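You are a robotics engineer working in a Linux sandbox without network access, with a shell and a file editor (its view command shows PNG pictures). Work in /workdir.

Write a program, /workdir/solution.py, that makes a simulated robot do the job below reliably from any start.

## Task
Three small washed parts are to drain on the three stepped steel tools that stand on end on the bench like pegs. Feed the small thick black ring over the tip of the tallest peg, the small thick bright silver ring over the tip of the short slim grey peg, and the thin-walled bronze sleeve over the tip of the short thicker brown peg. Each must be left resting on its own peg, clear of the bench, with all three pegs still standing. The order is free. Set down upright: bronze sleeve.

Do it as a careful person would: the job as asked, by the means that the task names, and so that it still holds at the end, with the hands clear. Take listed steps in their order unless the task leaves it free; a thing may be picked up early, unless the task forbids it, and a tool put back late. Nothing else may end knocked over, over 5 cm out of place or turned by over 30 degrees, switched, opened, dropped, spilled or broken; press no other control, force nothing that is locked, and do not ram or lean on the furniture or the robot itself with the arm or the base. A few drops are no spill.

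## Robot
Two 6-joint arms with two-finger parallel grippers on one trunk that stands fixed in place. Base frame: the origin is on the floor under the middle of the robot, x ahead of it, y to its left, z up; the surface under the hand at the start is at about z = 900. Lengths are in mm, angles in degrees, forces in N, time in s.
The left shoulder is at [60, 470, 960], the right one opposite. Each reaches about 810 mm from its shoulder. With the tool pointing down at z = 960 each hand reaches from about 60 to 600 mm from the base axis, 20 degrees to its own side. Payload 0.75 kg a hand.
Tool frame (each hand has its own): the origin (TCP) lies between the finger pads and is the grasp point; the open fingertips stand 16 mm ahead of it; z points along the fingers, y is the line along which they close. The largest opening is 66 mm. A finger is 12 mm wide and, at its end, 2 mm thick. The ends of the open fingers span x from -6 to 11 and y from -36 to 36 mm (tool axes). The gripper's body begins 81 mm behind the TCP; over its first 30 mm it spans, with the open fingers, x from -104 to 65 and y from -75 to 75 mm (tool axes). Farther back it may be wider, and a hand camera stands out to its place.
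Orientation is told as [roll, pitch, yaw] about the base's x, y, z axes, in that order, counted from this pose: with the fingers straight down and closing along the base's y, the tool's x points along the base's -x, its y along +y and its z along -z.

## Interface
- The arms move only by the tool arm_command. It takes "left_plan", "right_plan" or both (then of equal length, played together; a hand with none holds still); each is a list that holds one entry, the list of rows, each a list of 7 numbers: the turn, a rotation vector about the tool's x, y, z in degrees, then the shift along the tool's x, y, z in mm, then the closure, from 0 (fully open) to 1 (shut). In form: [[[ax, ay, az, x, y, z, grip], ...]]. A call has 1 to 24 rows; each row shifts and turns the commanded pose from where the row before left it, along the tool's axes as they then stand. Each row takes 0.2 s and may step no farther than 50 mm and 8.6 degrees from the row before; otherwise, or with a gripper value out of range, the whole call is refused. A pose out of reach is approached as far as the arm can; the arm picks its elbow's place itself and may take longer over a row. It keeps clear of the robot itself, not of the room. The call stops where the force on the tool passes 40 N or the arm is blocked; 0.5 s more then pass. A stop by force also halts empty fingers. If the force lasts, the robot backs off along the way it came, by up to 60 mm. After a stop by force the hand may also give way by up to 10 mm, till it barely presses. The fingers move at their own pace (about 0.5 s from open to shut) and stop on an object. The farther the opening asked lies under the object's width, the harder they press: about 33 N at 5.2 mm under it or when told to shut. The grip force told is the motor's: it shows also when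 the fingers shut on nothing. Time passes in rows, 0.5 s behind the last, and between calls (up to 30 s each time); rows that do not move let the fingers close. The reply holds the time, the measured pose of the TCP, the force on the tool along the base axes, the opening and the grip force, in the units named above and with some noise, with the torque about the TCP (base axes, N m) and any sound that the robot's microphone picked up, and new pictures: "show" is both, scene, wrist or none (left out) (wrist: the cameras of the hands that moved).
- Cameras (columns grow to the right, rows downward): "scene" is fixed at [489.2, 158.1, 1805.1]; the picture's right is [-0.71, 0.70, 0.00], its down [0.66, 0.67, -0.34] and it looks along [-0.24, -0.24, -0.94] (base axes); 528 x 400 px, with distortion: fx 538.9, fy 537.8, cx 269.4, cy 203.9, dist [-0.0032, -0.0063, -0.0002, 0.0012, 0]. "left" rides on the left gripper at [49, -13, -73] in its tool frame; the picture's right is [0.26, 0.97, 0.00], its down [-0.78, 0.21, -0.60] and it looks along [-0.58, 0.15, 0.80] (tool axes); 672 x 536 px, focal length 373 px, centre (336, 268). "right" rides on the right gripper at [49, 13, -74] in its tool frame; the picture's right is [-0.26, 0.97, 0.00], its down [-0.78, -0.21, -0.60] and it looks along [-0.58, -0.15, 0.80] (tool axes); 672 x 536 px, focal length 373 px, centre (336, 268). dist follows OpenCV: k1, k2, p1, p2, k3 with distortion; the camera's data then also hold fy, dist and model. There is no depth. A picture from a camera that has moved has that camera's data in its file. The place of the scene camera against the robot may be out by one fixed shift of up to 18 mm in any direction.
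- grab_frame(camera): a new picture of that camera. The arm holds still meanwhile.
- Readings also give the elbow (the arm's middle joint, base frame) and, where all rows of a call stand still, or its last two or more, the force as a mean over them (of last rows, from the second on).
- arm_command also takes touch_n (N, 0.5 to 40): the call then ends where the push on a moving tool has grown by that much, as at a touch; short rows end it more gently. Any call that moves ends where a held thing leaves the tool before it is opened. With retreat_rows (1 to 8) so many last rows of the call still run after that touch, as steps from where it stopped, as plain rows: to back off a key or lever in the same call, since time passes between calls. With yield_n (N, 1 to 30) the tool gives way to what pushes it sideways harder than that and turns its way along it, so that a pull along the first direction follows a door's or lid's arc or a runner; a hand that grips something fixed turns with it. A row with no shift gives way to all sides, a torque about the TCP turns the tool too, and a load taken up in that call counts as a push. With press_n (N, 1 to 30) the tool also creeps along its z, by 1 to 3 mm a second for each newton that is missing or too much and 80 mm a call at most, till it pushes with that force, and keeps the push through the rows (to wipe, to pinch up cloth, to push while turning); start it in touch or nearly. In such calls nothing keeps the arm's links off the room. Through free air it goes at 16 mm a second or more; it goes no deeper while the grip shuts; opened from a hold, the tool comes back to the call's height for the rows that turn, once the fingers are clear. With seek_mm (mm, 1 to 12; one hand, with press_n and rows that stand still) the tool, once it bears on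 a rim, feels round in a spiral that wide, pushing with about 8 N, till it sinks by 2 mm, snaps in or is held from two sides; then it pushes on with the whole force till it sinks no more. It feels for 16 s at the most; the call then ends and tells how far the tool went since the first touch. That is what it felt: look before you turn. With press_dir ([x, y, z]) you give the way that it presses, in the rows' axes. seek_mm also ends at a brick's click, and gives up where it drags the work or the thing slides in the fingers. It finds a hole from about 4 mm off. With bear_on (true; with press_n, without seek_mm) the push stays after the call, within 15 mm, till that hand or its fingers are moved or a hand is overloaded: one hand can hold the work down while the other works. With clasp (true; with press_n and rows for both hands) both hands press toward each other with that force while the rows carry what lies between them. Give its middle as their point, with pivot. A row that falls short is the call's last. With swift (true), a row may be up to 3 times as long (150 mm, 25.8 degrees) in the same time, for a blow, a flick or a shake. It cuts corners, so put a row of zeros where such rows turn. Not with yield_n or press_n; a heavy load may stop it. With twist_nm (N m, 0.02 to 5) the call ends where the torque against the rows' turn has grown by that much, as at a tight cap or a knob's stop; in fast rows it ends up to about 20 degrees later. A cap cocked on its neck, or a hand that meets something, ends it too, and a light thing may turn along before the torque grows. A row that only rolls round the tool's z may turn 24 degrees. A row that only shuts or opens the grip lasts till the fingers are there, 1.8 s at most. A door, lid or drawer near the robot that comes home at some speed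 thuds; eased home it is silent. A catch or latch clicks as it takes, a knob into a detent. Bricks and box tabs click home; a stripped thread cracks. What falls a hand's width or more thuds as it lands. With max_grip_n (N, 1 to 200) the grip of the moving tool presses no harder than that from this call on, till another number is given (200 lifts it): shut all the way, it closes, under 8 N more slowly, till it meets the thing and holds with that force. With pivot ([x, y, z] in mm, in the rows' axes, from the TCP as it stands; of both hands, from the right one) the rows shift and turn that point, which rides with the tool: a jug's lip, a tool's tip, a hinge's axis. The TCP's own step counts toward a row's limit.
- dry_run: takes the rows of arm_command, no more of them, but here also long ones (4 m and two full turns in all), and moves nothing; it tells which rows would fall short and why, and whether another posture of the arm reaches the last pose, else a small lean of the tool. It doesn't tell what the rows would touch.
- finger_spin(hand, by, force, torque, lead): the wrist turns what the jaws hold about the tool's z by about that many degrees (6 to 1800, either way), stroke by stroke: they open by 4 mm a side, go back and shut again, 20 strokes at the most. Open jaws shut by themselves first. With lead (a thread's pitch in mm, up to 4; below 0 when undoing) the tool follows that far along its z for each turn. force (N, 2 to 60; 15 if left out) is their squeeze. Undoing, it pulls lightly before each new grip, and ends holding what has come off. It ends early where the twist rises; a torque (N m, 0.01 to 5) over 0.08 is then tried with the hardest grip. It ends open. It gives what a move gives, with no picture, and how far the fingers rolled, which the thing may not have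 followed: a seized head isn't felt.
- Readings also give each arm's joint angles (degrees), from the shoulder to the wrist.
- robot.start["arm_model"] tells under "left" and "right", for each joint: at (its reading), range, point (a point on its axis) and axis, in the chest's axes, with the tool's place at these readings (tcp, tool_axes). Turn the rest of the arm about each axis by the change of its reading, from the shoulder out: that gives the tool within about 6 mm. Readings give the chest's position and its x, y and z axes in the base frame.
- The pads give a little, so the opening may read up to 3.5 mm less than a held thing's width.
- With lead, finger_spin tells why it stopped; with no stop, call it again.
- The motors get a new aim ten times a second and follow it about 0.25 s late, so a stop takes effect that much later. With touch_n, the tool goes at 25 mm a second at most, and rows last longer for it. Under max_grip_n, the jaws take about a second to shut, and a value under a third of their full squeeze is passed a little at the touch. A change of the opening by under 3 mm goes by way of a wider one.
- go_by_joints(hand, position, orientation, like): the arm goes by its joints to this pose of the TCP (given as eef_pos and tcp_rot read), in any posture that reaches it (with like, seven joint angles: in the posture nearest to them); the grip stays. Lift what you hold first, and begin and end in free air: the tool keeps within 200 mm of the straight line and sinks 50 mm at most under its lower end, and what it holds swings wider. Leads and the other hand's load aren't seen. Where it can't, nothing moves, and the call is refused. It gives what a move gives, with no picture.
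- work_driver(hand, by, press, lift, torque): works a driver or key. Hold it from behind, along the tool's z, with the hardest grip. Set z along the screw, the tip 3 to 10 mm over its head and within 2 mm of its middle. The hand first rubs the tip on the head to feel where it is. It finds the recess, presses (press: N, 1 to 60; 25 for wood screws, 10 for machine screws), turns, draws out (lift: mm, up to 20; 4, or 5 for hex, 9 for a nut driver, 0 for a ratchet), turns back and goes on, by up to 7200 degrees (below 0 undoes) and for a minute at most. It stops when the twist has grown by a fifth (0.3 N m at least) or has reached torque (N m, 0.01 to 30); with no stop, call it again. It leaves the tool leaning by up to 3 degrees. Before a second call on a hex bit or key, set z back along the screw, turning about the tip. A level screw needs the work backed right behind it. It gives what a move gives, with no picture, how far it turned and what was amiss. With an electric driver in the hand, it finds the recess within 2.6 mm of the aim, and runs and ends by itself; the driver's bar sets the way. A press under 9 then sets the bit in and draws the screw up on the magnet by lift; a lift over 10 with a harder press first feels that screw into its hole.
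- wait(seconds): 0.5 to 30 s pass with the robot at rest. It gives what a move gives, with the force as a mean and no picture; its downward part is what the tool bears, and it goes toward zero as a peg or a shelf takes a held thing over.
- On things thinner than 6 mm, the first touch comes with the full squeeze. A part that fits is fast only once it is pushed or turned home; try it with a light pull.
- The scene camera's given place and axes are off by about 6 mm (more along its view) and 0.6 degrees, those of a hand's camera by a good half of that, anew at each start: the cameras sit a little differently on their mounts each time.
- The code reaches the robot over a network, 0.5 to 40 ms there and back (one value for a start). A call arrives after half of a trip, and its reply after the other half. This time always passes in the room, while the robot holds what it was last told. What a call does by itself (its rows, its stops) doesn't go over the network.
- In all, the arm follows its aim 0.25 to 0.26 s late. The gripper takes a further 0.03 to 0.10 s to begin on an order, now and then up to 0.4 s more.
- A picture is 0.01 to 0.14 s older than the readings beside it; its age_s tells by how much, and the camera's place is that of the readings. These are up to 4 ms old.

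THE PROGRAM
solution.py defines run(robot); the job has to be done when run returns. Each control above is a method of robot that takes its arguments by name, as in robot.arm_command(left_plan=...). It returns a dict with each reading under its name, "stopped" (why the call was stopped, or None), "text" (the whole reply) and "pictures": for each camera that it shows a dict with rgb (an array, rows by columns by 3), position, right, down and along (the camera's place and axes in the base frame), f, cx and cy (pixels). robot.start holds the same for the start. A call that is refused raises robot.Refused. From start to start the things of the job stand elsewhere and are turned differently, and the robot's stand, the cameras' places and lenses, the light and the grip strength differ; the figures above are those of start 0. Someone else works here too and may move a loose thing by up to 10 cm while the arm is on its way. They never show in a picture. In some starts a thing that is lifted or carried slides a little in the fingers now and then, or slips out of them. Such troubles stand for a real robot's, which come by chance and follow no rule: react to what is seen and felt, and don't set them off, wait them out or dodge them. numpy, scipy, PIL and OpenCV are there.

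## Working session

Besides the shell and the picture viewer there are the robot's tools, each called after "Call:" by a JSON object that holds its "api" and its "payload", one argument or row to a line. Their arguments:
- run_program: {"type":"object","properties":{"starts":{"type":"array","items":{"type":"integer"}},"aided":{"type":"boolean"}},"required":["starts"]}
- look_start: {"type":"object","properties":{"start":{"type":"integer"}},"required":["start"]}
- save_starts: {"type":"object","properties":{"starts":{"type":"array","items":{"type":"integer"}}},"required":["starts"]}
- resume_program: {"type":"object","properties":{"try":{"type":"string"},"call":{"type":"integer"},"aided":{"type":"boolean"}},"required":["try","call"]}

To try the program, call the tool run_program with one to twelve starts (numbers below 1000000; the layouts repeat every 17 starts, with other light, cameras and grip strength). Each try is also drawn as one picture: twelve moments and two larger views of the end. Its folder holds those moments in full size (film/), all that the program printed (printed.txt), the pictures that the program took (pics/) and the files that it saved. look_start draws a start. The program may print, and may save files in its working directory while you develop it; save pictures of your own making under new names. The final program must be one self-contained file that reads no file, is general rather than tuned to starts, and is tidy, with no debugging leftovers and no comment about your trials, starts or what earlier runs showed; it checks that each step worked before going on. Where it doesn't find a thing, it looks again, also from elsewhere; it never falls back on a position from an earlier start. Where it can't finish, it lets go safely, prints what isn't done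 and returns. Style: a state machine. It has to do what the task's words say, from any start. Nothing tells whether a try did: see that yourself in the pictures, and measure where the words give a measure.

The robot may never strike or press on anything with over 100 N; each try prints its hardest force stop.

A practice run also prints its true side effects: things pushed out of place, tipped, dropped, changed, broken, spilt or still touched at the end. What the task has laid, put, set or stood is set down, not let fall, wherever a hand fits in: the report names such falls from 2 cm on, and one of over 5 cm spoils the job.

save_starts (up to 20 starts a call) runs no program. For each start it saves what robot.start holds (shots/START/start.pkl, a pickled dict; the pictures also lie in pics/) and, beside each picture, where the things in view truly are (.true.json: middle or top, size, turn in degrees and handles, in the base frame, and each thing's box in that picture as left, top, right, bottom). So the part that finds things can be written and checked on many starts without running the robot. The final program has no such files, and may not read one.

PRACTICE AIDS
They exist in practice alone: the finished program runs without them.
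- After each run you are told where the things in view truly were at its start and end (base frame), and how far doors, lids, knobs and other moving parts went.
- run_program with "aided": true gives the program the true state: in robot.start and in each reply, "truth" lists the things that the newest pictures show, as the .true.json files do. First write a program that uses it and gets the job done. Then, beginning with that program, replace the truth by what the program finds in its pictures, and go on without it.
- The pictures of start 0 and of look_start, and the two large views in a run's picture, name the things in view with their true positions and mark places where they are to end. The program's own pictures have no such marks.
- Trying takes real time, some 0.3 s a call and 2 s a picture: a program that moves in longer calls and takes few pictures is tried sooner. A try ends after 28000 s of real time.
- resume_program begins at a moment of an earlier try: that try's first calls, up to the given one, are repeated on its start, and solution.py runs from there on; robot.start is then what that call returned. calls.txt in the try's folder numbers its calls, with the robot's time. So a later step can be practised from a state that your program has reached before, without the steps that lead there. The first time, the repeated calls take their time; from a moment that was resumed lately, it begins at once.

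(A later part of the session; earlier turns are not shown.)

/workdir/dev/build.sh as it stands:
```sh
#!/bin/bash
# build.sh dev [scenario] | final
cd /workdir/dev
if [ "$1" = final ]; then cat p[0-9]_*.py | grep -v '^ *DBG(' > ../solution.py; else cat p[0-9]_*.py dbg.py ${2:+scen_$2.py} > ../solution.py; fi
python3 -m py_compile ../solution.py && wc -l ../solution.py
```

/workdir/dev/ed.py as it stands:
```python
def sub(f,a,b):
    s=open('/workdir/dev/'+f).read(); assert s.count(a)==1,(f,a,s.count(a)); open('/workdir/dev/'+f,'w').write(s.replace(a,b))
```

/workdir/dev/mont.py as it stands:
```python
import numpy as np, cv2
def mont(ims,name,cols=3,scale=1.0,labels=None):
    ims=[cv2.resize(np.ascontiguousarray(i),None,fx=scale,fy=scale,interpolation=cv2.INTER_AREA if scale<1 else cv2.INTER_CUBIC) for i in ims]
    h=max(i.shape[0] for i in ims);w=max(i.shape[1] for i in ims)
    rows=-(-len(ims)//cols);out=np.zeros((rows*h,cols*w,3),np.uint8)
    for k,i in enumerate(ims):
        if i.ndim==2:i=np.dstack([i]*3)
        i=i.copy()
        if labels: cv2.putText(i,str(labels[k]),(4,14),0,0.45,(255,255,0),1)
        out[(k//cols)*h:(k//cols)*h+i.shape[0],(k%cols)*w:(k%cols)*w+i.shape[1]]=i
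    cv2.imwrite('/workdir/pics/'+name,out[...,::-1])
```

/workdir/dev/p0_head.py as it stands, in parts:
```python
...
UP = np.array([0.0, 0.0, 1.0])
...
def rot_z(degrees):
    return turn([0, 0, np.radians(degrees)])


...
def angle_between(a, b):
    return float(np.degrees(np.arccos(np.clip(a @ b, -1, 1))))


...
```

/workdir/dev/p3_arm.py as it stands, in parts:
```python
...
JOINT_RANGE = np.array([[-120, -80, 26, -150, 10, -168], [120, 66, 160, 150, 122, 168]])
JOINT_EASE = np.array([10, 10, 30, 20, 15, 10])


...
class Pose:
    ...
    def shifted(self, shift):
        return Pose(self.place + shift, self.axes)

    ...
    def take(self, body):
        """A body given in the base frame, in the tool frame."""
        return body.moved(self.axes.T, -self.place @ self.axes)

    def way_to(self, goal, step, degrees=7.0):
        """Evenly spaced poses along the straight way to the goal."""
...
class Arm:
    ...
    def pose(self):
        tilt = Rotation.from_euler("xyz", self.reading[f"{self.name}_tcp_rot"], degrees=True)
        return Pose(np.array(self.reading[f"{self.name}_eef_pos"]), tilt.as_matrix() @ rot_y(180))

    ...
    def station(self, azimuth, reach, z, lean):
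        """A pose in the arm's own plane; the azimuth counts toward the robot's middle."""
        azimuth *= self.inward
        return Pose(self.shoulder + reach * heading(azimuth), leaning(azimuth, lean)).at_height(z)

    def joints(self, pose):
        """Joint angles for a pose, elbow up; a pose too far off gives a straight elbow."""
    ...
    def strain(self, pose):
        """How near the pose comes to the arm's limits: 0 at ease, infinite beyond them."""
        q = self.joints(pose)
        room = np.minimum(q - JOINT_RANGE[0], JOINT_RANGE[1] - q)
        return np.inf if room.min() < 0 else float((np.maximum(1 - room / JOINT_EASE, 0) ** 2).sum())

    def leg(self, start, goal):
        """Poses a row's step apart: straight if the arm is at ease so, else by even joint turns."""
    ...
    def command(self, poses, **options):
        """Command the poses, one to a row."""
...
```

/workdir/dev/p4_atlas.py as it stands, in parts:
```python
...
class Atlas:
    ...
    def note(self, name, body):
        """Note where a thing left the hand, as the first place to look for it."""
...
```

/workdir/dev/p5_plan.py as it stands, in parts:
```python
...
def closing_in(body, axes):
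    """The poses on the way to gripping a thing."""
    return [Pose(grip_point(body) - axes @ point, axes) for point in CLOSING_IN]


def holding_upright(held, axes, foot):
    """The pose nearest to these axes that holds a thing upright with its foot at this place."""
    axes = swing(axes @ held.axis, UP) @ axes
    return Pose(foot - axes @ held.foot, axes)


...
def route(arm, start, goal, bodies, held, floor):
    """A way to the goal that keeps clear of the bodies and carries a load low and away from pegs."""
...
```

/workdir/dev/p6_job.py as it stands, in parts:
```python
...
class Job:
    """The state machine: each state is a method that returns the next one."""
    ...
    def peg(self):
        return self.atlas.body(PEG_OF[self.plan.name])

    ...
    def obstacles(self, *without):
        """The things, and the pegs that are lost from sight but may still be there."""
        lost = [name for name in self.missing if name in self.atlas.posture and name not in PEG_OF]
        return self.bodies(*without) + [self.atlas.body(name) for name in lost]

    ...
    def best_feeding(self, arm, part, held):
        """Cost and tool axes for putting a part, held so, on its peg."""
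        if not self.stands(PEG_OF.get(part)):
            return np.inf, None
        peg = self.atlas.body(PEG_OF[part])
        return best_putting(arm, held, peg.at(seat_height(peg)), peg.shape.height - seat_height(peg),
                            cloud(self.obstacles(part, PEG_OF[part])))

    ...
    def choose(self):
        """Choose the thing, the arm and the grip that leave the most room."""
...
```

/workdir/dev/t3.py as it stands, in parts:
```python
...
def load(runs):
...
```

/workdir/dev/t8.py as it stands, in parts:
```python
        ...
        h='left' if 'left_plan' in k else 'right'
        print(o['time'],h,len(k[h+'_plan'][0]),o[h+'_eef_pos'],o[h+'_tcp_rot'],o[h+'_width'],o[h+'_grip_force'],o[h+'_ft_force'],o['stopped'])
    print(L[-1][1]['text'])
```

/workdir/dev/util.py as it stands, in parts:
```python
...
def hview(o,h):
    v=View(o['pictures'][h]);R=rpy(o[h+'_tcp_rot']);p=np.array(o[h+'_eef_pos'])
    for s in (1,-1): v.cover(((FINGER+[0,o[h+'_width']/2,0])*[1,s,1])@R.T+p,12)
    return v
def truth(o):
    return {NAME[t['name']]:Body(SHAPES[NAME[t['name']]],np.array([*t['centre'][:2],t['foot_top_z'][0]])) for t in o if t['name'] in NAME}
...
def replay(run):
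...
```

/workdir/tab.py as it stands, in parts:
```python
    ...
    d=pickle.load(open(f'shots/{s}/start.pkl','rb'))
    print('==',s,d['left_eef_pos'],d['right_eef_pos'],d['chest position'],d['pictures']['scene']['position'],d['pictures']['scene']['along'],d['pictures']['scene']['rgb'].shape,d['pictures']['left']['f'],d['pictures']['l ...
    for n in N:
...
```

Call:
{"api": "run_program", "payload": {
  "starts": [15,16,19,20],
  "aided": true
}}

```text
start 15: the program ran to its end; ended at 1034 s after 493 calls; force stops 10, the hardest at 40 N; side effects: none; picture: runs/012_start15/film.png
truly, at the start (base frame, mm): dark spacer middle [407.0, 154.0, 913.0], turned 172.0 degrees; stepped mandrel middle [341.0, 66.0, 980.0], turned 8.0 degrees; steel spacer middle [329.0, -129.0, 914.0], turned -71.0 degrees; puller collet middle [503.0, 14.0, 945.0], turned 157.0 degrees; bronze bush middle [357.0, -259.0, 922.0], turned 148.0 degrees; bush driver middle [484.0, -196.0, 946.0], turned -10.0 degrees; red shop rag middle [396.0, 521.0, 901.0], its own corners [[297.0, 610.0, 901.0], [307.0, 428.0, 901.0], [492.0, 440.0, 902.0], [480.0, 622.0, 901.0]], 92% lying open; inspection cover middle [400.0, 310.0, 904.0], turned -90.0 degrees; gauge needle middle [652.0, 417.0, 1063.0], turned to -0.0 degrees (shut 0.0, open 270.0); oil seal middle [580.0, 530.0, 926.0], slid to 0.0 (shut 0.0, open 8.0); seal carrier middle [580.0, 530.0, 912.0], turned -90.0 degrees; pliers handle middle [541.0, -212.0, 906.0], turned to -0.0 degrees (shut 0.0, open 14.0); wire brush middle [380.0, 820.0, 920.0], turned -90.0 degrees; gauge lifter middle [680.0, 391.0, 1011.0], slid to -0.0 (shut 0.0, open 20.0); circlip pliers middle [571.0, -231.0, 905.0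], turned -90.0 degrees
truly, at the end (base frame, mm): dark spacer middle [340.0, 66.0, 1023.0], turned -95.0 degrees; stepped mandrel middle [341.0, 66.0, 980.0], turned 8.0 degrees; steel spacer middle [502.0, 15.0, 975.0], turned -68.0 degrees; puller collet middle [503.0, 14.0, 945.0], turned 157.0 degrees; bronze bush middle [485.0, -197.0, 994.0], turned 144.0 degrees; bush driver middle [484.0, -196.0, 946.0], turned -10.0 degrees; red shop rag middle [396.0, 521.0, 901.0], its own corners [[297.0, 610.0, 901.0], [307.0, 428.0, 901.0], [492.0, 440.0, 902.0], [480.0, 622.0, 901.0]], 92% lying open; inspection cover middle [400.0, 310.0, 904.0], turned -90.0 degrees; oil seal middle [580.0, 530.0, 926.0], slid to 0.0 (shut 0.0, open 8.0)
truly, parts that move: gauge needle turns from 0 (shut) to 270 (open) degrees: -0 at the start, -0 to -0 on the way, -0 at the end; oil seal slides from 0 (shut) to 8 (open) mm: 0 at the start, 0 to 0 on the way, 0 at the end; pliers handle turns from 0 (shut) to 14 (open) degrees: -0 at the start, -0 to -0 on the way, -0 at the end; gauge lifter slides from 0 (shut) to 20 (open) mm: -0 at the start, -0 to -0 on the way, -0 at the end; hosed input shaft turns from 0 (shut) to 360 (open) degrees: -0 at the start, -0 to -0 on the way, -0 at the end; bolted input shaft turns from 0 (shut) to 360 (open) degrees: 0 at the start, 0 to 0 on the way, 0 at the end
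Interrupted in 'lift': the fingers have lost their load
Interrupted in 'align': stopped in row 1 (left hand): the force on the tool passed its limit at 40 N (the readings are from after the stop); the commanded pose is now the measured one
Interrupted in 'carry': stopped in row 4 (left hand): the force on the tool passed its limit at 40 N (the readings are from after the stop); the commanded pose is now the measured one
Interrupted in 'survey': stopped in row 2 (left hand): the force on the tool passed its limit at 40 N (the readings are from after the stop); the commanded pose is now the measured one
Interrupted in 'survey': stopped in row 4 (left hand): the force on the tool passed its limit at 40 N (the readings are from after the stop); the commanded pose is now the measured one
Interrupted in 'carry': stopped in row 4 (left hand): the force on the tool passed its limit at 40 N (the readings are from after the stop); the commanded pose is now the measured one
Interrupted in 'carry': stopped in row 11 (left hand): the force on the tool passed its limit at 40 N (the readings are from after the stop); the commanded pose is now the measured one
Interrupted in 'set_down': stopped in row 21 (left hand): the held thing left the tool; the commanded pose is now the measured one
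Interrupted in 'lift': the fingers have lost their load
Interrupted in 'feed': stopped in row 2 (left hand): the force on the tool passed its limit at 40 N (the readings are from after the stop); the commanded pose is now the measured one
Interrupted in 'carry': stopped in row 4 (left hand): the force on the tool passed its limit at 40 N (the readings are from after the stop); the commanded pose is now the measured one
Interrupted in 'carry': stopped in row 3 (left hand): the force on the tool passed its limit at 40 N (the readings are from after the stop); the commanded pose is now the measured one
Interrupted in 'set_down': stopped in row 3 (left hand): the force on the tool passed its limit at 40 N (the readings are from after the stop); the commanded pose is now the measured one
real 1451 cpu 269

start 16: the program ran to its end; ended at 912 s after 421 calls; force stops 0; side effects: bush tipped; picture: runs/012_start16/film.png
truly, at the start (base frame, mm): dark spacer middle [331.0, 179.0, 913.0], turned 113.0 degrees; stepped mandrel middle [365.0, 35.0, 980.0], turned -151.0 degrees; steel spacer middle [270.0, 17.0, 914.0], turned 56.0 degrees; puller collet middle [440.0, 2.0, 945.0], turned 56.0 degrees; bronze bush middle [353.0, -147.0, 922.0], turned 93.0 degrees; bush driver middle [411.0, -279.0, 946.0], turned 86.0 degrees; pliers handle middle [491.0, -212.0, 906.0], turned to -0.0 degrees (shut 0.0, open 14.0); circlip pliers middle [521.0, -231.0, 905.0], turned -90.0 degrees; inspection cover middle [350.0, 310.0, 904.0], turned -90.0 degrees; neutral switch middle [589.0, -296.0, 910.0], turned -135.0 degrees; pump drive gear middle [611.0, -246.0, 907.0], turned -96.0 degrees; soak pan middle [565.0, 235.0, 925.0], turned -90.0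 degrees; pump ring gear middle [616.0, -246.0, 907.0], turned -95.0 degrees; breather middle [592.0, -317.0, 907.0], turned 37.0 degrees; washer middle [590.0, -338.0, 901.0], turned -90.0 degrees; cap nut middle [593.0, -352.0, 904.0], turned -90.0 degrees
truly, at the end (base frame, mm): dark spacer middle [364.0, 35.0, 1023.0], turned 145.0 degrees; stepped mandrel middle [365.0, 35.0, 980.0], turned -151.0 degrees; steel spacer middle [440.0, 2.0, 975.0], turned 120.0 degrees; puller collet middle [440.0, 2.0, 945.0], turned 56.0 degrees; bronze bush middle [410.0, -279.0, 994.0], turned -35.0 degrees; bush driver middle [411.0, -279.0, 946.0], turned 85.0 degrees; red shop rag middle [346.0, 521.0, 901.0], its own corners [[247.0, 610.0, 901.0], [257.0, 428.0, 901.0], [442.0, 440.0, 902.0], [430.0, 622.0, 901.0]], 92% lying open; inspection cover middle [350.0, 310.0, 904.0], turned -90.0 degrees; bolted input shaft middle [635.0, -584.0, 1112.0], turned to 0.0 degrees (shut 0.0, open 360.0); oil seal middle [530.0, 530.0, 926.0], slid to 0.0 (shut 0.0, open 8.0); seal carrier middle [530.0, 530.0, 912.0], turned -90.0 degrees
truly, parts that move: pliers handle turns from 0 (shut) to 14 (open) degrees: -0 at the start, -0 to -0 on the way, -0 at the end; bolted input shaft turns from 0 (shut) to 360 (open) degrees: 0 at the start, 0 to 0 on the way, 0 at the end; oil seal slides from 0 (shut) to 8 (open) mm: 0 at the start, 0 to 0 on the way, 0 at the end; gauge lifter slides from 0 (shut) to 20 (open) mm: -0 at the start, -0 to -0 on the way, -0 at the end; gauge needle turns from 0 (shut) to 270 (open) degrees: -0 at the start, -0 to -0 on the way, -0 at the end; hosed input shaft turns from 0 (shut) to 360 (open) degrees: -0 at the start, -0 to -0 on the way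, -0 at the end; press ram slides from 0 (shut) to 85 (open) mm: 0 at the start, 0 to 0 on the way, 0 at the end; press lever turns from 0 (shut) to 150 (open) degrees: 0 at the start, 0 to 0 on the way, 0 at the end
Interrupted in 'carry': stopped in row 13 (right hand): the held thing left the tool; the commanded pose is now the measured one
Interrupted in 'lift': the fingers have lost their load
Interrupted in 'set_down': the fingers have lost their load
Interrupted in 'set_down': stopped in row 17 (left hand): the held thing left the tool; the commanded pose is now the measured one
real 1342 cpu 271

start 19: the program ran to its end; ended at 891 s after 457 calls; force stops 3, the hardest at 40 N; side effects: none; picture: runs/012_start19/film.png
truly, at the start (base frame, mm): dark spacer middle [286.0, -120.0, 913.0], turned -62.0 degrees; stepped mandrel middle [353.0, -11.0, 980.0], turned -43.0 degrees; steel spacer middle [451.0, -246.0, 914.0], turned -87.0 degrees; puller collet middle [415.0, -160.0, 945.0], turned 35.0 degrees; bronze bush middle [283.0, -364.0, 922.0], turned 169.0 degrees; bush driver middle [367.0, -465.0, 946.0], turned -73.0 degrees; red shop rag middle [346.0, 471.0, 901.0], its own corners [[247.0, 560.0, 901.0], [257.0, 378.0, 901.0], [442.0, 390.0, 902.0], [430.0, 572.0, 901.0]], 92% lying open; gauge needle middle [602.0, 367.0, 1063.0], turned to -0.0 degrees (shut 0.0, open 270.0); oil seal middle [530.0, 480.0, 926.0], slid to 0.0 (shut 0.0, open 8.0); pliers handle middle [491.0, -263.0, 906.0], turned to -0.0 degrees (shut 0.0, open 14.0); inspection cover middle [350.0, 260.0, 904.0], turned -90.0 degrees; seal carrier middle [530.0, 480.0, 912.0], turned -90.0 degrees; circlip pliers middle [521.0, -281.0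, 905.0], turned -90.0 degrees; wire brush middle [330.0, 770.0, 920.0], turned -90.0 degrees; gauge lifter middle [630.0, 341.0, 1011.0], slid to -0.0 (shut 0.0, open 20.0); press ram middle [680.0, 580.0, 1148.0], slid to 0.0 (shut 0.0, open 85.0)
truly, at the end (base frame, mm): dark spacer middle [352.0, -11.0, 1023.0], turned -56.0 degrees; stepped mandrel middle [353.0, -11.0, 980.0], turned -43.0 degrees; steel spacer middle [414.0, -161.0, 975.0], turned -93.0 degrees; puller collet middle [415.0, -160.0, 945.0], turned 35.0 degrees; bronze bush middle [366.0, -465.0, 994.0], turned -165.0 degrees; bush driver middle [367.0, -465.0, 946.0], turned -73.0 degrees; red shop rag middle [346.0, 471.0, 901.0], its own corners [[247.0, 560.0, 901.0], [257.0, 378.0, 901.0], [442.0, 390.0, 902.0], [430.0, 572.0, 901.0]], 92% lying open; wire brush middle [330.0, 770.0, 920.0], turned -90.0 degrees; oil seal middle [530.0, 480.0, 926.0], slid to 0.0 (shut 0.0, open 8.0); inspection cover middle [350.0, 260.0, 904.0], turned -90.0 degrees; bolted input shaft middle [634.0, -635.0, 1112.0], turned to 0.0 degrees (shut 0.0, open 360.0); seal carrier middle [530.0, 480.0, 912.0], turned -90.0 degrees
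truly, parts that move: gauge needle turns from 0 (shut) to 270 (open) degrees: -0 at the start, -0 to -0 on the way, -0 at the end; oil seal slides from 0 (shut) to 8 (open) mm: 0 at the start, 0 to 0 on the way, 0 at the end; pliers handle turns from 0 (shut) to 14 (open) degrees: -0 at the start, -0 to 0.2 on the way, -0 at the end; gauge lifter slides from 0 (shut) to 20 (open) mm: -0 at the start, -0 to -0 on the way, -0 at the end; press ram slides from 0 (shut) to 85 (open) mm: 0 at the start, 0 to 0 on the way, 0 at the end; bolted input shaft turns from 0 (shut) to 360 (open) degrees: 0 at the start, 0 to 0 on the way, 0 at the end; hosed input shaft turns from 0 (shut) to 360 (open) degrees: -0 at the start, -0 to -0 on the way, -0 at the end
Interrupted in 'survey': stopped in row 2 (right hand): the force on the tool passed its limit at 40 N (the readings are from after the stop); the commanded pose is now the measured one
Interrupted in 'carry': stopped in row 3 (right hand): the force on the tool passed its limit at 40 N (the readings are from after the stop); the commanded pose is now the measured one
Interrupted in 'survey': stopped in row 3 (right hand): the force on the tool passed its limit at 40 N (the readings are from after the stop); the commanded pose is now the measured one
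real 1331 cpu 190

start 20: the program crashed; ended at 1044 s after 498 calls; force stops 2, the hardest at 48 N; side effects: spacer tipped; spacer tipped; spacer is still touched; spacer was dropped, not set down; picture: runs/012_start20/film.png
truly, at the start (base frame, mm): dark spacer middle [368.0, 96.0, 913.0], turned -139.0 degrees; stepped mandrel middle [263.0, -12.0, 980.0], turned -84.0 degrees; steel spacer middle [448.0, -152.0, 914.0], turned -48.0 degrees; puller collet middle [428.0, -69.0, 945.0], turned -149.0 degrees; bronze bush middle [346.0, -358.0, 922.0], turned 26.0 degrees; bush driver middle [427.0, -256.0, 946.0], turned 141.0 degrees; red shop rag middle [346.0, 521.0, 901.0], its own corners [[248.0, 610.0, 901.0], [257.0, 428.0, 901.0], [442.0, 440.0, 902.0], [430.0, 622.0, 901.0]], 92% lying open; inspection cover middle [350.0, 310.0, 904.0], turned -90.0 degrees; gauge needle middle [602.0, 417.0, 1063.0], turned to -0.0 degrees (shut 0.0, open 270.0); oil seal middle [530.0, 530.0, 926.0], slid to 0.0 (shut 0.0, open 8.0); pliers handle middle [491.0, -213.0, 906.0], turned to -0.0 degrees (shut 0.0, open 14.0); seal carrier middle [530.0, 530.0, 912.0], turned -90.0 degrees; circlip pliers middle [521.0, -231.0, 905.0], turned -90.0 degrees; gauge lifter middle [630.0, 391.0, 1011.0], slid to -0.0 (shut 0.0, open 20.0); wire brush middle [330.0, 820.0, 920.0], turned -90.0 degrees; press ram middle [680.0, 630.0, 1148.0], slid to 0.0 (shut 0.0, open 85.0)
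truly, at the end (base frame, mm): dark spacer middle [263.0, -12.0, 1023.0], turned 92.0 degrees; stepped mandrel middle [263.0, -12.0, 980.0], turned -84.0 degrees; steel spacer middle [156.0, -307.0, 854.0], turned -99.0 degrees; puller collet middle [428.0, -69.0, 945.0], turned -149.0 degrees; bronze bush middle [427.0, -256.0, 994.0], turned 44.0 degrees; bush driver middle [427.0, -256.0, 946.0], turned 141.0 degrees; inspection cover middle [350.0, 310.0, 904.0], turned -90.0 degrees; soak pan middle [565.0, 235.0, 925.0], turned -90.0 degrees; bolted input shaft middle [634.0, -585.0, 1112.0], turned to -1.9 degrees (shut 0.0, open 360.0); gauge lifter middle [630.0, 391.0, 1011.0], slid to -0.0 (shut 0.0, open 20.0)
truly, parts that move: gauge needle turns from 0 (shut) to 270 (open) degrees: -0 at the start, -0 to -0 on the way, -0 at the end; oil seal slides from 0 (shut) to 8 (open) mm: 0 at the start, 0 to 0 on the way, 0 at the end; pliers handle turns from 0 (shut) to 14 (open) degrees: -0 at the start, -0 to -0 on the way, -0 at the end; gauge lifter slides from 0 (shut) to 20 (open) mm: -0 at the start, -0 to -0 on the way, -0 at the end; press ram slides from 0 (shut) to 85 (open) mm: 0 at the start, 0 to 0 on the way, 0 at the end; bolted input shaft turns from 0 (shut) to 360 (open) degrees: 0 at the start, -1.9 to 0 on the way, -1.9 at the end; hosed input shaft turns from 0 (shut) to 360 (open) degrees: -0 at the start, -0 to -0 on the way, -0 at the end; bolt shank slides from 0 (shut) to 63 (open) mm: 0 at the start, 0 to 0 on the way, 0 at the end
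Interrupted in 'lift': the fingers have lost their load
Interrupted in 'carry': stopped in row 10 (left hand): the held thing left the tool; the commanded pose is now the measured one
Interrupted in 'lift': stopped in row 1 (left hand): the held thing left the tool; the commanded pose is now the measured one
Interrupted in 'search': stopped in row 5 (right hand): the held thing left the tool; the commanded pose is now the measured one
Interrupted in 'approach': stopped in row 20 (right hand): the force on the tool passed its limit at 48 N (the readings are from after the stop); the commanded pose is now the measured one
Interrupted in 'survey': stopped in row 9 (right hand): the force on the tool passed its limit at 40 N (the readings are from after the stop); the commanded pose is now the measured one
real 1501 cpu 242
dev time cap
```

```bash
cd /workdir/dev && ./rep.sh 012 | cut -c1-520
```

```text
== 012_start15

  11 bronze sleeve right 0.0 28 True MISS(bronze 1.0 151 0.19)@15 survey@15 adopt(bronze 0.92 340,-338 )@17 
  21 black ring left 0.0 28 True recover@34 survey@35 adopt(black 0.95 417,158 )@37 
  42 silver ring left 0.7 36 True SHIFT grey peg [-32.6 -50.8 0. ] REPLY(stopped in row 1 (left hand): the force on the tool passed i) recover@64 arr(24,1) REPLY(stopped in row 4 (left hand): the force on the tool passed i) recover@65 MISS(grey 0.41 155 0.19)@67 survey@67 REPLY(stopped in row 2 (left hand): the force on the tool passed i) recover@68 arr(32,2) MISS(grey 0.4 156 0.19)@70 survey@70 REPLY(stopped in row 4 (left hand): the force on the tool passed i) recover@71 arr(33,2) REPLY(stopped in row 4 (left han
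  94 black ring left 1.0 28 True SHIFT tall peg [-7.4 89.3 0. ] MISS(tall 0.3 202 0.29)@110 survey@110 MISS(grey 1.0 496 0.25)@112 MISS(grey 1.0 407 0.24)@118 MISS(tall 0.6 325 0.16)@130 adopt(grey 0.85 507,19 )@130 MISS(tall 0.25 205 0.3)@132 survey@132 MISS(tall 0.24 221 0.35)@142 set_down@142 REPLY(stopped in row 21 (left hand): the held thing left the tool;) recover@143 survey@144 adopt(black 0.73 497,287 L)@146 MISS(tall 1.0 300 0.19)@148 adopt(tall 0.76 343,69 )@148 
  153 black ring left -2.9 35 False set_down@169 lower@176 
  191 bronze sleeve right 1.3 24 True SHIFT brown peg [-24.5 89.4 0. ] MISS(brown 0.52 178 0.16)@209 survey@209 MISS(black 0.57 499 0.18)@211 MISS(brown 1.0 331 0.17)@215 adopt(brown 0.8 482,-199 )@221 arr(26,4) [entry 1.1 on 1.6 end -20.4 pegtilt 0 held 0.49] 
  247 silver ring left 1.8 36 True recover@265 survey@266 adopt(silver 0.91 335,-129 )@270 
  276 silver ring left 2.8 36 True arr(32,1) back_off@306 arr(30,2) back_off@329 arr(26,1) back_off@348 arr(21,1) REPLY(stopped in row 2 (left hand): the force on the tool passed i) recover@354 REPLY(stopped in row 4 (left hand): the force on the tool passed i) recover@355 REPLY(stopped in row 3 (left hand): the force on the tool passed i) recover@356 set_down@356 REPLY(stopped in row 3 (left hand): the force on the tool passed i) recover@357 set_down@357 lower@363 [entry 1.6 on 1.6 end 59.0 pegtilt 0 held 0.63] 
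  374 black ring left 3.0 28 True arr(32,2) [entry 0.4 on 1.3 end -29.1 pegtilt 0 held 0.75] survey@422 
  433 silver ring left 3.8 36 True arr(28,2) [entry 0.4 on 1.2 end -29.
== 012_start16

  13 black ring left 0.0 28 True MISS(black 1.0 150 0.16)@18 survey@18 adopt(black 0.83 293,92 )@22 
  25 bronze sleeve right 0.0 28 True SHIFT brown peg [-36.4 -26.7 0. ] MISS(brown 0.28 173 0.29)@40 survey@40 MISS(brown 0.27 177 0.47)@50 survey@50 MISS(brown 0.28 178 0.44)@61 survey@61 MISS(brown 0.28 179 0.45)@71 survey@71 MISS(brown 0.21 175 0.45)@81 survey@81 MISS(brown 0.28 189 0.41)@91 survey@91 set_down@99 lower@104 
  120 bronze sleeve right 1.0 28 True REPLY(stopped in row 13 (right hand): the held thing left the tool) recover@134 survey@135 MISS(brown 1.0 316 0.17)@137 adopt(brown 0.89 406,-277 )@137 adopt(bronze 0.79 252,-204 L)@137 
  139 bronze sleeve right -2.6 20 False recover@154 survey@155 adopt(bronze 0.89 265,-199 L)@158 
  160 bronze sleeve right -1.6 20 False set_down@175 recover@176 survey@177 adopt(bronze 0.66 377,-172 L)@179 
  181 bronze sleeve right -0.7 20 False set_down@193 lower@199 
  212 black ring left 1.2 28 True SHIFT tall peg [-19.2 91.3 0. ] MISS(tall 0.24 197 0.29)@228 survey@228 MISS(tall 0.8 292 0.19)@232 MISS(grey 1.0 347 0.34)@234 adopt(tall 0.86 362,38 )@234 adopt(grey 0.55 256,54 )@257 set_down@257 REPLY(stopped in row 17 (left hand): the held thing left the tool;) recover@258 survey@259 adopt(black 0.9 414,214 )@261 
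  268 black ring left 2.0 28 True arr(38,7) [entry 0.8 on 1.0 end -50.4 pegtilt 0 held 0.66] 
  317 silver ring right 4.8 32 True MISS(grey 0.88 211 0.22)@322 survey@322 adopt(grey 0.73 258,-0 )@324 adopt(grey 0.73 257,-0 )@326 adopt(grey 0.73 257,-0 )@328 adopt(grey 0.77 439,5 )@332 
  332 silver ring right 3.5 40 True SHIFT grey peg [ 12.6 -64.2 0. ] MISS(grey 0.21 152 0.2)@347 survey@347 MISS(grey 1.0 407 0.21)@351 adopt(grey 0.83 438,4 )@351 arr(29,4) [entry 1.0 on 1.3 end -30.7 pegtilt 0 held 0.72] 
  380 bronze sleeve right 5.0 28 True arr(37,5) [entry 0.7 on 1.5 end -21.2 pegtilt 0 held 0.76] survey@414
== 012_start19

  15 black ring right 0.0 28 True MISS(black 0.93 151 0.12)@19 survey@19 adopt(black 0.86 301,-171 )@21 
  25 silver ring right 0.1 28 True recover@40 survey@41 adopt(silver 0.87 453,-242 )@43 
  47 black ring right 1.0 28 True SHIFT tall peg [-11.6 60.8 0. ] MISS(tall 0.28 189 0.12)@63 survey@63 MISS(tall 0.28 187 0.14)@74 survey@74 MISS(tall 0.29 189 0.12)@83 survey@83 REPLY(stopped in row 2 (right hand): the force on the tool passed ) recover@84 arr(34,1) MISS(tall 0.25 193 0.13)@86 survey@86 REPLY(stopped in row 3 (right hand): the force on the tool passed ) recover@96 arr(28,4) MISS(tall 0.26 197 0.13)@98 survey@98 REPLY(stopped in row 3 (right hand): the force on the tool passed ) recover@99 arr(46,
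  118 bronze sleeve right 1.1 24 True SHIFT brown peg [-45.2 41.6 0. ] MISS(brown 0.37 173 0.16)@133 survey@133 MISS(brown 0.9 379 0.19)@143 adopt(brown 0.77 368,-459 )@143 adopt(tall 0.73 354,-5 )@147 arr(27,9) [entry 0.7 on 0.7 end -21.3 pegtilt 0 held 0.66] 
  172 silver ring right 1.1 28 True SHIFT grey peg [43. 4.1 0. ] MISS(grey 0.39 163 0.08)@192 survey@192 MISS(grey 0.41 160 0.06)@202 survey@202 MISS(grey 0.39 161 0.08)@212 survey@212 MISS(grey 0.38 161 0.1)@222 survey@222 MISS(grey 0.39 161 0.06)@232 survey@232 MISS(grey 0.39 160 0.06)@242 survey@242 set_down@250 lower@255 
  266 silver ring right 2.0 28 True MISS(grey 0.53 240 0.18)@268 MISS(grey 0.37 166 0.07)@281 survey@281 MISS(grey 0.39 161 0.05)@291 survey@291 MISS(grey 0.39 166 0.05)@301 survey@301 MISS(grey 0.39 162 0.06)@311 survey@311 MISS(grey 0.39 163 0.06)@321 survey@321 MISS(grey 0.39 164 0.05)@331 survey@331 set_down@339 lower@344 
  356 black ring right 2.0 28 True arr(42,4) [entry 0.5 on 0.9 end -49.0 pegtilt 0 held 0.79] 
  406 silver ring right 3.0 28 True MISS(grey 0.52 237 0.24)@408 MISS(grey 0.36 164 0.07)@420 survey@420 MISS(grey 1.0 349 0.33)@424 adopt(grey 0.91 416,-151 )@424 arr(30,3) [entry 0.6 on 1.6 end -30.3 pegtilt 0 held 0.79]
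== 012_start20

  13 black ring left 0.0 28 True SHIFT tall peg [-67.3 -2.6 0. ] MISS(tall 0.28 194 0.35)@29 survey@29 MISS(tall 0.29 190 0.35)@41 survey@41 MISS(tall 0.26 195 0.36)@53 survey@53 MISS(tall 0.28 196 0.37)@65 survey@65 MISS(tall 0.29 194 0.34)@77 survey@77 MISS(tall 0.29 195 0.39)@89 survey@89 set_down@99 lower@104 
  120 bronze sleeve right 0.4 24 True SHIFT brown peg [-27.6 -25.8 0. ] MISS(brown 0.45 177 0.47)@136 survey@136 MISS(brown 1.0 292 0.24)@140 adopt(brown 0.86 419,-253 )@142 arr(33,1) [entry 0.9 on 0.9 end -21.6 pegtilt 0 held 0.72] 
  171 black ring left 1.0 28 True MISS(tall 0.27 199 0.36)@187 survey@187 MISS(tall 0.29 188 0.38)@199 survey@199 MISS(tall 0.22 187 0.38)@211 survey@211 MISS(tall 0.2 188 0.35)@223 survey@223 MISS(tall 0.2 194 0.37)@235 survey@235 MISS(tall 0.19 199 0.36)@247 survey@247 set_down@257 lower@262 
  277 black ring left 2.0 28 True recover@289 survey@290 MISS(tall 0.62 341 0.21)@292 adopt(black 0.91 351,93 )@292 MISS(tall 1.0 298 0.26)@294 adopt(tall 0.79 258,-8 )@294 
  297 black ring left 3.0 28 True REPLY(stopped in row 10 (left hand): the held thing left the tool;) recover@312 survey@313 adopt(black 0.81 376,172 )@315 
  320 black ring left 4.0 28 True REPLY(stopped in row 1 (left hand): the held thing left the tool; ) recover@334 survey@335 adopt(black 0.93 364,174 )@337 
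  342 black ring left 5.0 28 True arr(28,5) [entry 1.1 on 1.3 end -49.1 pegtilt 0 held 0.7] 
  392 silver ring right 5.7 16 True SHIFT grey peg [ 10.8 -48.9 0. ] MISS(grey 0.72 167 0.2)@407 survey@407 REPLY(stopped in row 5 (right hand): the held thing left the tool;) recover@416 survey@417 adopt(silver 0.65 189,-395 L)@419 adopt(grey 0.88 420,-66 )@421 
  423 silver ring right -0.6 40 False MISS(silver 1.0 221 0.43)@426 survey@426 adopt(silver 0.58 589,-348 L)@463 
  463 silver ring right 3.3 40 False REPLY(stopped in row 20 (right hand): the force on the tool passed) recover@464 survey@465 REPLY(stopped in row 9 (right hand): the force on the tool passed ) recover@466 survey@467 
  475 silver ring right 0.6 40 False MISS(silver 1.0 223 0.38)@478 survey@478 adopt(silver 0.63 613,-348 L)@480 adopt(silver 0.63 612,-348 L)@482 adopt(silver 0.63 613,-348 L)@484 adopt(silver 0.63 613,-348 L)@486
```

```bash
cd /workdir/dev && cat > t10.py <<'E'
from util import *
np.set_printoptions(precision=1)
run,lo,hi=sys.argv[1],int(sys.argv[2]),int(sys.argv[3])
pq=pc=None
for i,a,k,o in replay(run):
    q,c=a.joints(a.pose),a.joints(a.told)
    if lo<=i<=hi and not o.get('pictures'): print(i,len(k[a.name+'_plan'][0]),'STOP' if o['stopped'] else '','el%.0f'%q[2],'dc',(c-pc)[[1,2,4]],'dq',(q-pq)[[1,2,4]],'lead',(c-q)[[1,2,4]],'F',np.round(o[a.name+'_ft_force']@rot_z(q[0]))[[0,2]])
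    pq,pc=q,c
E
python3 t10.py 012_start15 292 307; awk '$1>=292 && $1<=306' ../runs/012_start15/dbg.txt | grep offset | cut -c1-50 | uniq; python3 t10.py 012_start15 350 356; echo; python3 t10.py 010_start15 126 142
```

```text
293 24  el39 dc [ -8.9 -16.8   8.7] dq [-11.9 -17.    9. ] lead [ 1.5 -2.9  1. ] F [-30. -20.]
294 9  el50 dc [ 5.5 13.4  1.1] dq [ 5.7 11.8  1.4] lead [ 1.2 -1.3  0.7] F [4. 4.]
296 2  el50 dc [-3.3  1.1 -1.1] dq [-0.1  0.1  0.4] lead [-2.1 -0.1 -0.9] F [25.  3.]
297 1  el53 dc [-0.2  1.3 -1.6] dq [-0.7  2.2 -2.7] lead [-1.6 -1.1  0.2] F [32.  5.]
298 2  el54 dc [-0.6  1.  -0.9] dq [-0.7  1.4 -1.2] lead [-1.4 -1.5  0.5] F [33.  6.]
299 2  el55 dc [-0.7  1.1 -1.2] dq [-0.7  0.7 -0.7] lead [-1.5 -1.1  0. ] F [31.  6.]
300 2  el56 dc [-0.7  1.1 -1.3] dq [-0.6  1.2 -1.3] lead [-1.6 -1.2  0.1] F [32.  7.]
301 1  el57 dc [-0.1  1.  -1.2] dq [-0.1  1.  -1.1] lead [-1.6 -1.2 -0.1] F [31.  6.]
302 1  el57 dc [-0.   0.9 -1. ] dq [ 0.   0.3 -0.5] lead [-1.6 -0.6 -0.6] F [26.  4.]
303 1  el58 dc [ 0.   0.7 -0.7] dq [-0.1  1.  -1.2] lead [-1.5 -0.9 -0. ] F [27.  4.]
304 1  el59 dc [ 0.1  0.5 -0.3] dq [-0.   1.1 -0.9] lead [-1.4 -1.4  0.5] F [29.  5.]
305 1  el59 dc [ 0.1  0.6 -0.5] dq [-0.   0.2 -0. ] lead [-1.3 -1.   0. ] F [27.  4.]
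306 1  el60 dc [ 0.1  0.7 -0.7] dq [ 0.   0.3 -0.5] lead [-1.2 -0.6 -0.2] F [25.  4.]
307 3  el57 dc [ 1.6 -4.2  4. ] dq [ 0.  -2.7  3. ] lead [ 0.3 -2.2  0.8] F [-21. -11.]
295 offset 31.5 [ 0.6 -0.5] [ 0.8 -1. ]
296 offset 31.1 [ 1.7 -1.9] [ 1.1 -1.3]
297 offset 28.5 [-0.1 -0.6] [ 0.1 -0.5]
298 offset 28.7 [ 0.7 -1.1] [-0.3 -0.2]
299 offset 32.4 [ 0.9 -1.5] [-0.8  0.3]
300 offset 32.6 [ 0.7 -1.2] [-1.2  0.8]
301 offset 28.7 [ 1.1 -0.2] [-1.2  1.2]
302 offset 27.5 [0.9 0.7] [-1.3  1.4]
303 offset 24.0 [-0.3  0.4] [-1.5  1.5]
304 offset 18.3 [-0.8 -0.9] [-1.7  1.1]
305 offset 17.4 [-0.3 -0.9] [-1.5  1.1]
306 offset 16.1 [-0.6 -0.2] [-1.6  1.3]
351 1  el33 dc [ 10.3 -21.8  17.7] dq [  9.4 -19.9  16.4] lead [ 2.1 -4.8  2.3] F [-35. -15.]
353 3  el32 dc [-4.7  2.  -1. ] dq [-1.5 -0.4  0.2] lead [-1.3 -2.   0.6] F [36.  9.]
354 2 STOP el33 dc [ 0.5  2.9 -1.2] dq [-0.8  0.9 -0.5] lead [0. 0. 0.] F [-17.  -8.]
355 22 STOP el34 dc [-1.6  1.2 -1.2] dq [-1.6  1.2 -1.2] lead [0. 0. 0.] F [-11.  -5.]
356 24 STOP el37 dc [-1.4  3.1 -1.7] dq [-1.4  3.1 -1.7] lead [0. 0. 0.] F [-27. -12.]

126 15  el43 dc [-3.1 -5.6 11.3] dq [-2.8 -6.7 11.7] lead [-3.2  0.3 -0.3] F [39.  8.]
128 3  el43 dc [-2.5 -0.  -0.4] dq [-2.  -0.3  0. ] lead [-3.6  0.3 -0.6] F [ -3. -12.]
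130 1  el43 dc [-0.3  1.2 -0.7] dq [-0.5  0.9 -0.9] lead [-3.4  0.8 -0.7] F [38.  7.]
131 1  el45 dc [-0.2  1.1 -0.6] dq [-0.6  1.9 -1.2] lead [-3.   0.  -0.1] F [37.  7.]
132 1  el46 dc [-0.2  1.2 -1. ] dq [-0.1  0.8 -0.8] lead [-3.2  0.4 -0.3] F [36.  6.]
134 1  el47 dc [-0.2  1.2 -1.1] dq [-0.1  1.2 -1.2] lead [-3.3  0.5 -0.5] F [37.  5.]
135 1  el49 dc [-0.2  1.1 -0.9] dq [-0.4  1.3 -1.2] lead [-3.1  0.3 -0.2] F [35.  6.]
136 1  el49 dc [-0.2  1.  -0.9] dq [-0.1  0.8 -0.7] lead [-3.1  0.5 -0.4] F [34.  5.]
137 1  el50 dc [-0.1  0.5 -0.5] dq [ 0.1  0.2 -0.3] lead [-3.3  0.8 -0.6] F [34.  5.]
139 1  el51 dc [-0.1  1.  -0.8] dq [-0.1  1.  -0.9] lead [-3.3  0.7 -0.5] F [35.  6.]
140 1  el51 dc [-0.1  0.9 -0.8] dq [-0.1  0.8 -0.6] lead [-3.3  0.9 -0.7] F [34.  6.]
141 1  el53 dc [-0.1  0.9 -0.9] dq [-0.2  1.2 -1. ] lead [-3.2  0.6 -0.6] F [34.  5.]
```

```bash
cd /workdir/dev && cat > t7.py <<'E'
from util import *
import types
for s in range(17):
    st=pickle.load(open(f'../shots/{s}/start.pkl','rb'));J=Job(types.SimpleNamespace(start=st));J.use=lambda a:None
    T=truth(json.load(open(f'../shots/{s}/pics/000_scene.true.json'))['things'])
    for n,b in T.items():J.atlas.note(n,b);J.atlas.known.add(n)
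    out=[]
    while J.choose()==J.approach:
        p=J.plan;g=closing_in(p.body,p.axes);held=g[-1].take(p.body);c,ax=J.best_feeding(p.arm,p.name,held)
        h=holding_upright(held,ax,J.peg.top+33*UP)
        way=route(p.arm,g[-1].shifted(40*UP),h,J.obstacles(p.name),held,970)
        e=[min(p.arm.joints(x)[2] for x in w) for w in (g,[h],way)]
        if min(e)<58 or len(way)>22: out.append(f"{p.name[:3]} {p.arm.name[0]} l{angle_between(p.axes[:,2],-UP):.0f} el {e[0]:.0f}/{e[1]:.0f}/{e[2]:.0f} rows{len(way)}")
        J.atlas.known.discard(p.name);J.on_peg.add(p.name)
    if out or len(J.on_peg)<3: print(s,len(J.on_peg),' | '.join(out))
E
python3 t7.py; cat > e1.py <<'E'
from ed import sub
sub('p3_arm.py','''JOINT_EASE = np.array([10, 10, 30, 20, 15, 10])
''','''JOINT_EASE = np.array([10, 10, 45, 20, 15, 10])
JOINT_WEIGHT = np.array([1, 1, 4, 1, 1, 1])  # a stretched elbow lets friction read as a great force
''')
sub('p3_arm.py','float((np.maximum(1 - room / JOINT_EASE, 0) ** 2).sum())','JOINT_WEIGHT @ np.maximum(1 - room / JOINT_EASE, 0) ** 2')
E
python3 e1.py; echo; python3 t7.py
```

```text
0 3 sil r l28 el 94/54/51 rows11
1 3 sil l l28 el 92/60/57 rows11 | bla l l44 el 127/43/39 rows18
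2 3 bla r l28 el 114/55/52 rows14
3 3 sil r l16 el 57/53/50 rows20
4 3 bla l l32 el 112/46/42 rows16
5 3 bla r l40 el 44/77/35 rows17
6 3 bla l l44 el 124/43/39 rows17 | sil r l24 el 64/40/37 rows15
7 3 sil r l44 el 86/48/45 rows10
8 3 sil r l24 el 53/54/51 rows28
9 3 bla l l40 el 101/47/43 rows14 | sil r l44 el 101/39/36 rows14
10 3 bla l l36 el 108/49/46 rows13 | sil r l28 el 50/75/56 rows26
11 3 bla l l28 el 103/60/57 rows15 | sil r l44 el 95/37/33 rows15
12 3 bla l l40 el 122/43/39 rows18
13 3 sil l l28 el 79/42/38 rows11
14 3 bla l l36 el 41/90/36 rows28
15 3 sil l l36 el 59/47/27 rows16
16 3 bla l l28 el 117/60/57 rows15 | sil r l40 el 101/41/39 rows23

1 3 bla l l52 el 109/58/56 rows22
3 3 bro r l28 el 105/100/99 rows25 | sil r l20 el 60/60/57 rows20
5 3 bla r l48 el 57/86/52 rows18
6 3 bla l l52 el 115/58/56 rows23 | sil r l44 el 87/53/51 rows15
7 3 bla l l28 el 103/93/90 rows25 | sil r l48 el 87/55/53 rows10
8 3 sil r l32 el 57/67/64 rows27
9 3 sil r l52 el 102/55/53 rows13
10 3 sil r l28 el 50/75/56 rows26
11 3 sil r l52 el 97/57/55 rows16
12 3 bro r l28 el 102/100/98 rows26 | bla l l48 el 119/59/56 rows18
13 3 sil l l40 el 69/64/57 rows15
14 3 bro r l28 el 103/110/108 rows25 | bla l l40 el 59/94/41 rows26
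15 3 sil l l44 el 68/61/27 rows16
16 3 bla l l32 el 107/66/64 rows23 | sil r l48 el 107/61/53 rows22
```

```bash
cd /workdir/dev && cat > scen_sync.py <<'E'

def run(robot):
    a=Arm(robot,'left');np.set_printoptions(precision=1,suppress=True)
    S=a.station(40,380,1130,25)
    def probe(tag):
        a.command(a.told.way_to(S.shifted([0,30,60]),25));a.command(a.told.way_to(S,12))
        print(tag,a.pose.place-S.place,a.joints(S)-a.joints(a.pose))
    def sync():
        r=a.reading;p=a.pose
        a.reading=robot.go_by_joints(hand='left',position=r['left_eef_pos'],orientation=r['left_tcp_rot'],like=r['left_joint angles'])
        print(' sync moved',a.pose.place-p.place,a.reading['time']-r['time'],a.reading['stopped'],a.reading['text'][:150].replace('\n','|'));a.told=p
    a.command(a.leg(a.told,S.shifted([0,30,60])))
    probe('first');probe('again')
    for k in range(2):
        try: a.command(a.told.way_to(S.shifted([60,0,60]),25),touch_n=0.5)
        except Blocked as e: print(str(e)[:60])
        probe('after stop')
        a.command(a.told.way_to(S.shifted([0,0,40]),25));sync();probe('after sync')
E
./build.sh dev sync
```

```text
1465 ../solution.py
```

Call:
{"api": "run_program", "payload": {
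  "starts": [15],
  "aided": true
}}

```text
start 15: the program ran to its end; ended at 24 s after 19 calls; force stops 0; side effects: none; picture: runs/013_start15/film.png
truly, at the start (base frame, mm): dark spacer middle [407.0, 154.0, 913.0], turned 172.0 degrees; stepped mandrel middle [341.0, 66.0, 980.0], turned 8.0 degrees; steel spacer middle [329.0, -129.0, 914.0], turned -71.0 degrees; puller collet middle [503.0, 14.0, 945.0], turned 157.0 degrees; bronze bush middle [357.0, -259.0, 922.0], turned 148.0 degrees; bush driver middle [484.0, -196.0, 946.0], turned -10.0 degrees; red shop rag middle [396.0, 521.0, 901.0], its own corners [[297.0, 610.0, 901.0], [307.0, 428.0, 901.0], [492.0, 440.0, 902.0], [480.0, 622.0, 901.0]], 92% lying open; inspection cover middle [400.0, 310.0, 904.0], turned -90.0 degrees; gauge needle middle [652.0, 417.0, 1063.0], turned to -0.0 degrees (shut 0.0, open 270.0); oil seal middle [580.0, 530.0, 926.0], slid to 0.0 (shut 0.0, open 8.0); seal carrier middle [580.0, 530.0, 912.0], turned -90.0 degrees; pliers handle middle [541.0, -212.0, 906.0], turned to -0.0 degrees (shut 0.0, open 14.0); wire brush middle [380.0, 820.0, 920.0], turned -90.0 degrees; gauge lifter middle [680.0, 391.0, 1011.0], slid to -0.0 (shut 0.0, open 20.0); circlip pliers middle [571.0, -231.0, 905.0], turned -90.0 degrees
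truly, at the end (base frame, mm): dark spacer middle [407.0, 154.0, 913.0], turned 172.0 degrees; stepped mandrel middle [341.0, 66.0, 980.0], turned 8.0 degrees; steel spacer middle [329.0, -129.0, 914.0], turned -71.0 degrees; puller collet middle [503.0, 14.0, 945.0], turned 157.0 degrees; bronze bush middle [357.0, -259.0, 922.0], turned 148.0 degrees; bush driver middle [484.0, -196.0, 946.0], turned -10.0 degrees; inspection cover middle [400.0, 310.0, 904.0], turned -90.0 degrees; soak pan middle [615.0, 235.0, 925.0], turned -90.0 degrees; gauge needle middle [652.0, 417.0, 1063.0], turned to -0.0 degrees (shut 0.0, open 270.0); red shop rag middle [396.0, 521.0, 901.0], its own corners [[297.0, 610.0, 901.0], [307.0, 428.0, 901.0], [492.0, 440.0, 902.0], [480.0, 622.0, 901.0]], 92% lying open; gauge lifter middle [680.0, 391.0, 1011.0], slid to -0.0 (shut 0.0, open 20.0); pliers handle middle [541.0, -212.0, 906.0], turned to -0.0 degrees (shut 0.0, open 14.0); circlip pliers middle [571.0, -231.0, 905.0], turned -90.0 degrees; oil seal middle [580.0, 530.0, 926.0], slid to 0.0 (shut 0.0, open 8.0); dial gauge middle [695.0, 410.0, 1005.0], turned -90.0 degrees; seal carrier middle [580.0, 530.0, 912.0], turned -90.0 degrees
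truly, parts that move: gauge needle turns from 0 (shut) to 270 (open) degrees: -0 at the start, -0 to -0 on the way, -0 at the end; oil seal slides from 0 (shut) to 8 (open) mm: 0 at the start, 0 to 0 on the way, 0 at the end; pliers handle turns from 0 (shut) to 14 (open) degrees: -0 at the start, -0 to -0 on the way, -0 at the end; gauge lifter slides from 0 (shut) to 20 (open) mm: -0 at the start, -0 to -0 on the way, -0 at the end
first [-1.6  1.5  3.8] [ 0.2  0.4  0.3 -0.4 -0.5 -0.1]
again [-1.   1.3  3.9] [ 0.2  0.3  0.4 -0.4 -0.5 -0.1]
stopped in row 1 (left hand): the force on the tool changed 
after stop [-0.6 -0.1  2.7] [-0.   0.1  0.3  0.2 -0.3 -0.3]
 sync moved [ 0.4 -0.1 -0.4] 0.8000000000000007 None time: 12.8|left_eef_pos: [348.3, 227.5, 1170.0]|left_tcp_rot: [-0.1, -25.2, -40.2]|left_ft_force: [2.7, -1.6, 9.0]|left_wrist_torque: [0.21, 0.26, -0.
after sync [ 1.4 -0.  -6.7] [-0.3 -0.7 -0.3  0.3 -0.1 -0.5]
stopped in row 1 (left hand): the force on the tool changed 
after stop [-0.1 -0.2  0.7] [ 0.1 -0.4  0.6 -0.1 -0.8  0.3]
 sync moved [0.1 0.  0.2] 0.6999999999999993 None time: 20.8|left_eef_pos: [348.8, 226.8, 1169.1]|left_tcp_rot: [0.0, -25.0, -39.7]|left_ft_force: [-0.4, 0.8, 4.4]|left_wrist_torque: [-0.1, -0.08, 0.0
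after sync [ 1.  -0.4 -3.8] [-0.2 -0.8  0.4  0.3 -0.7 -0.4]
```

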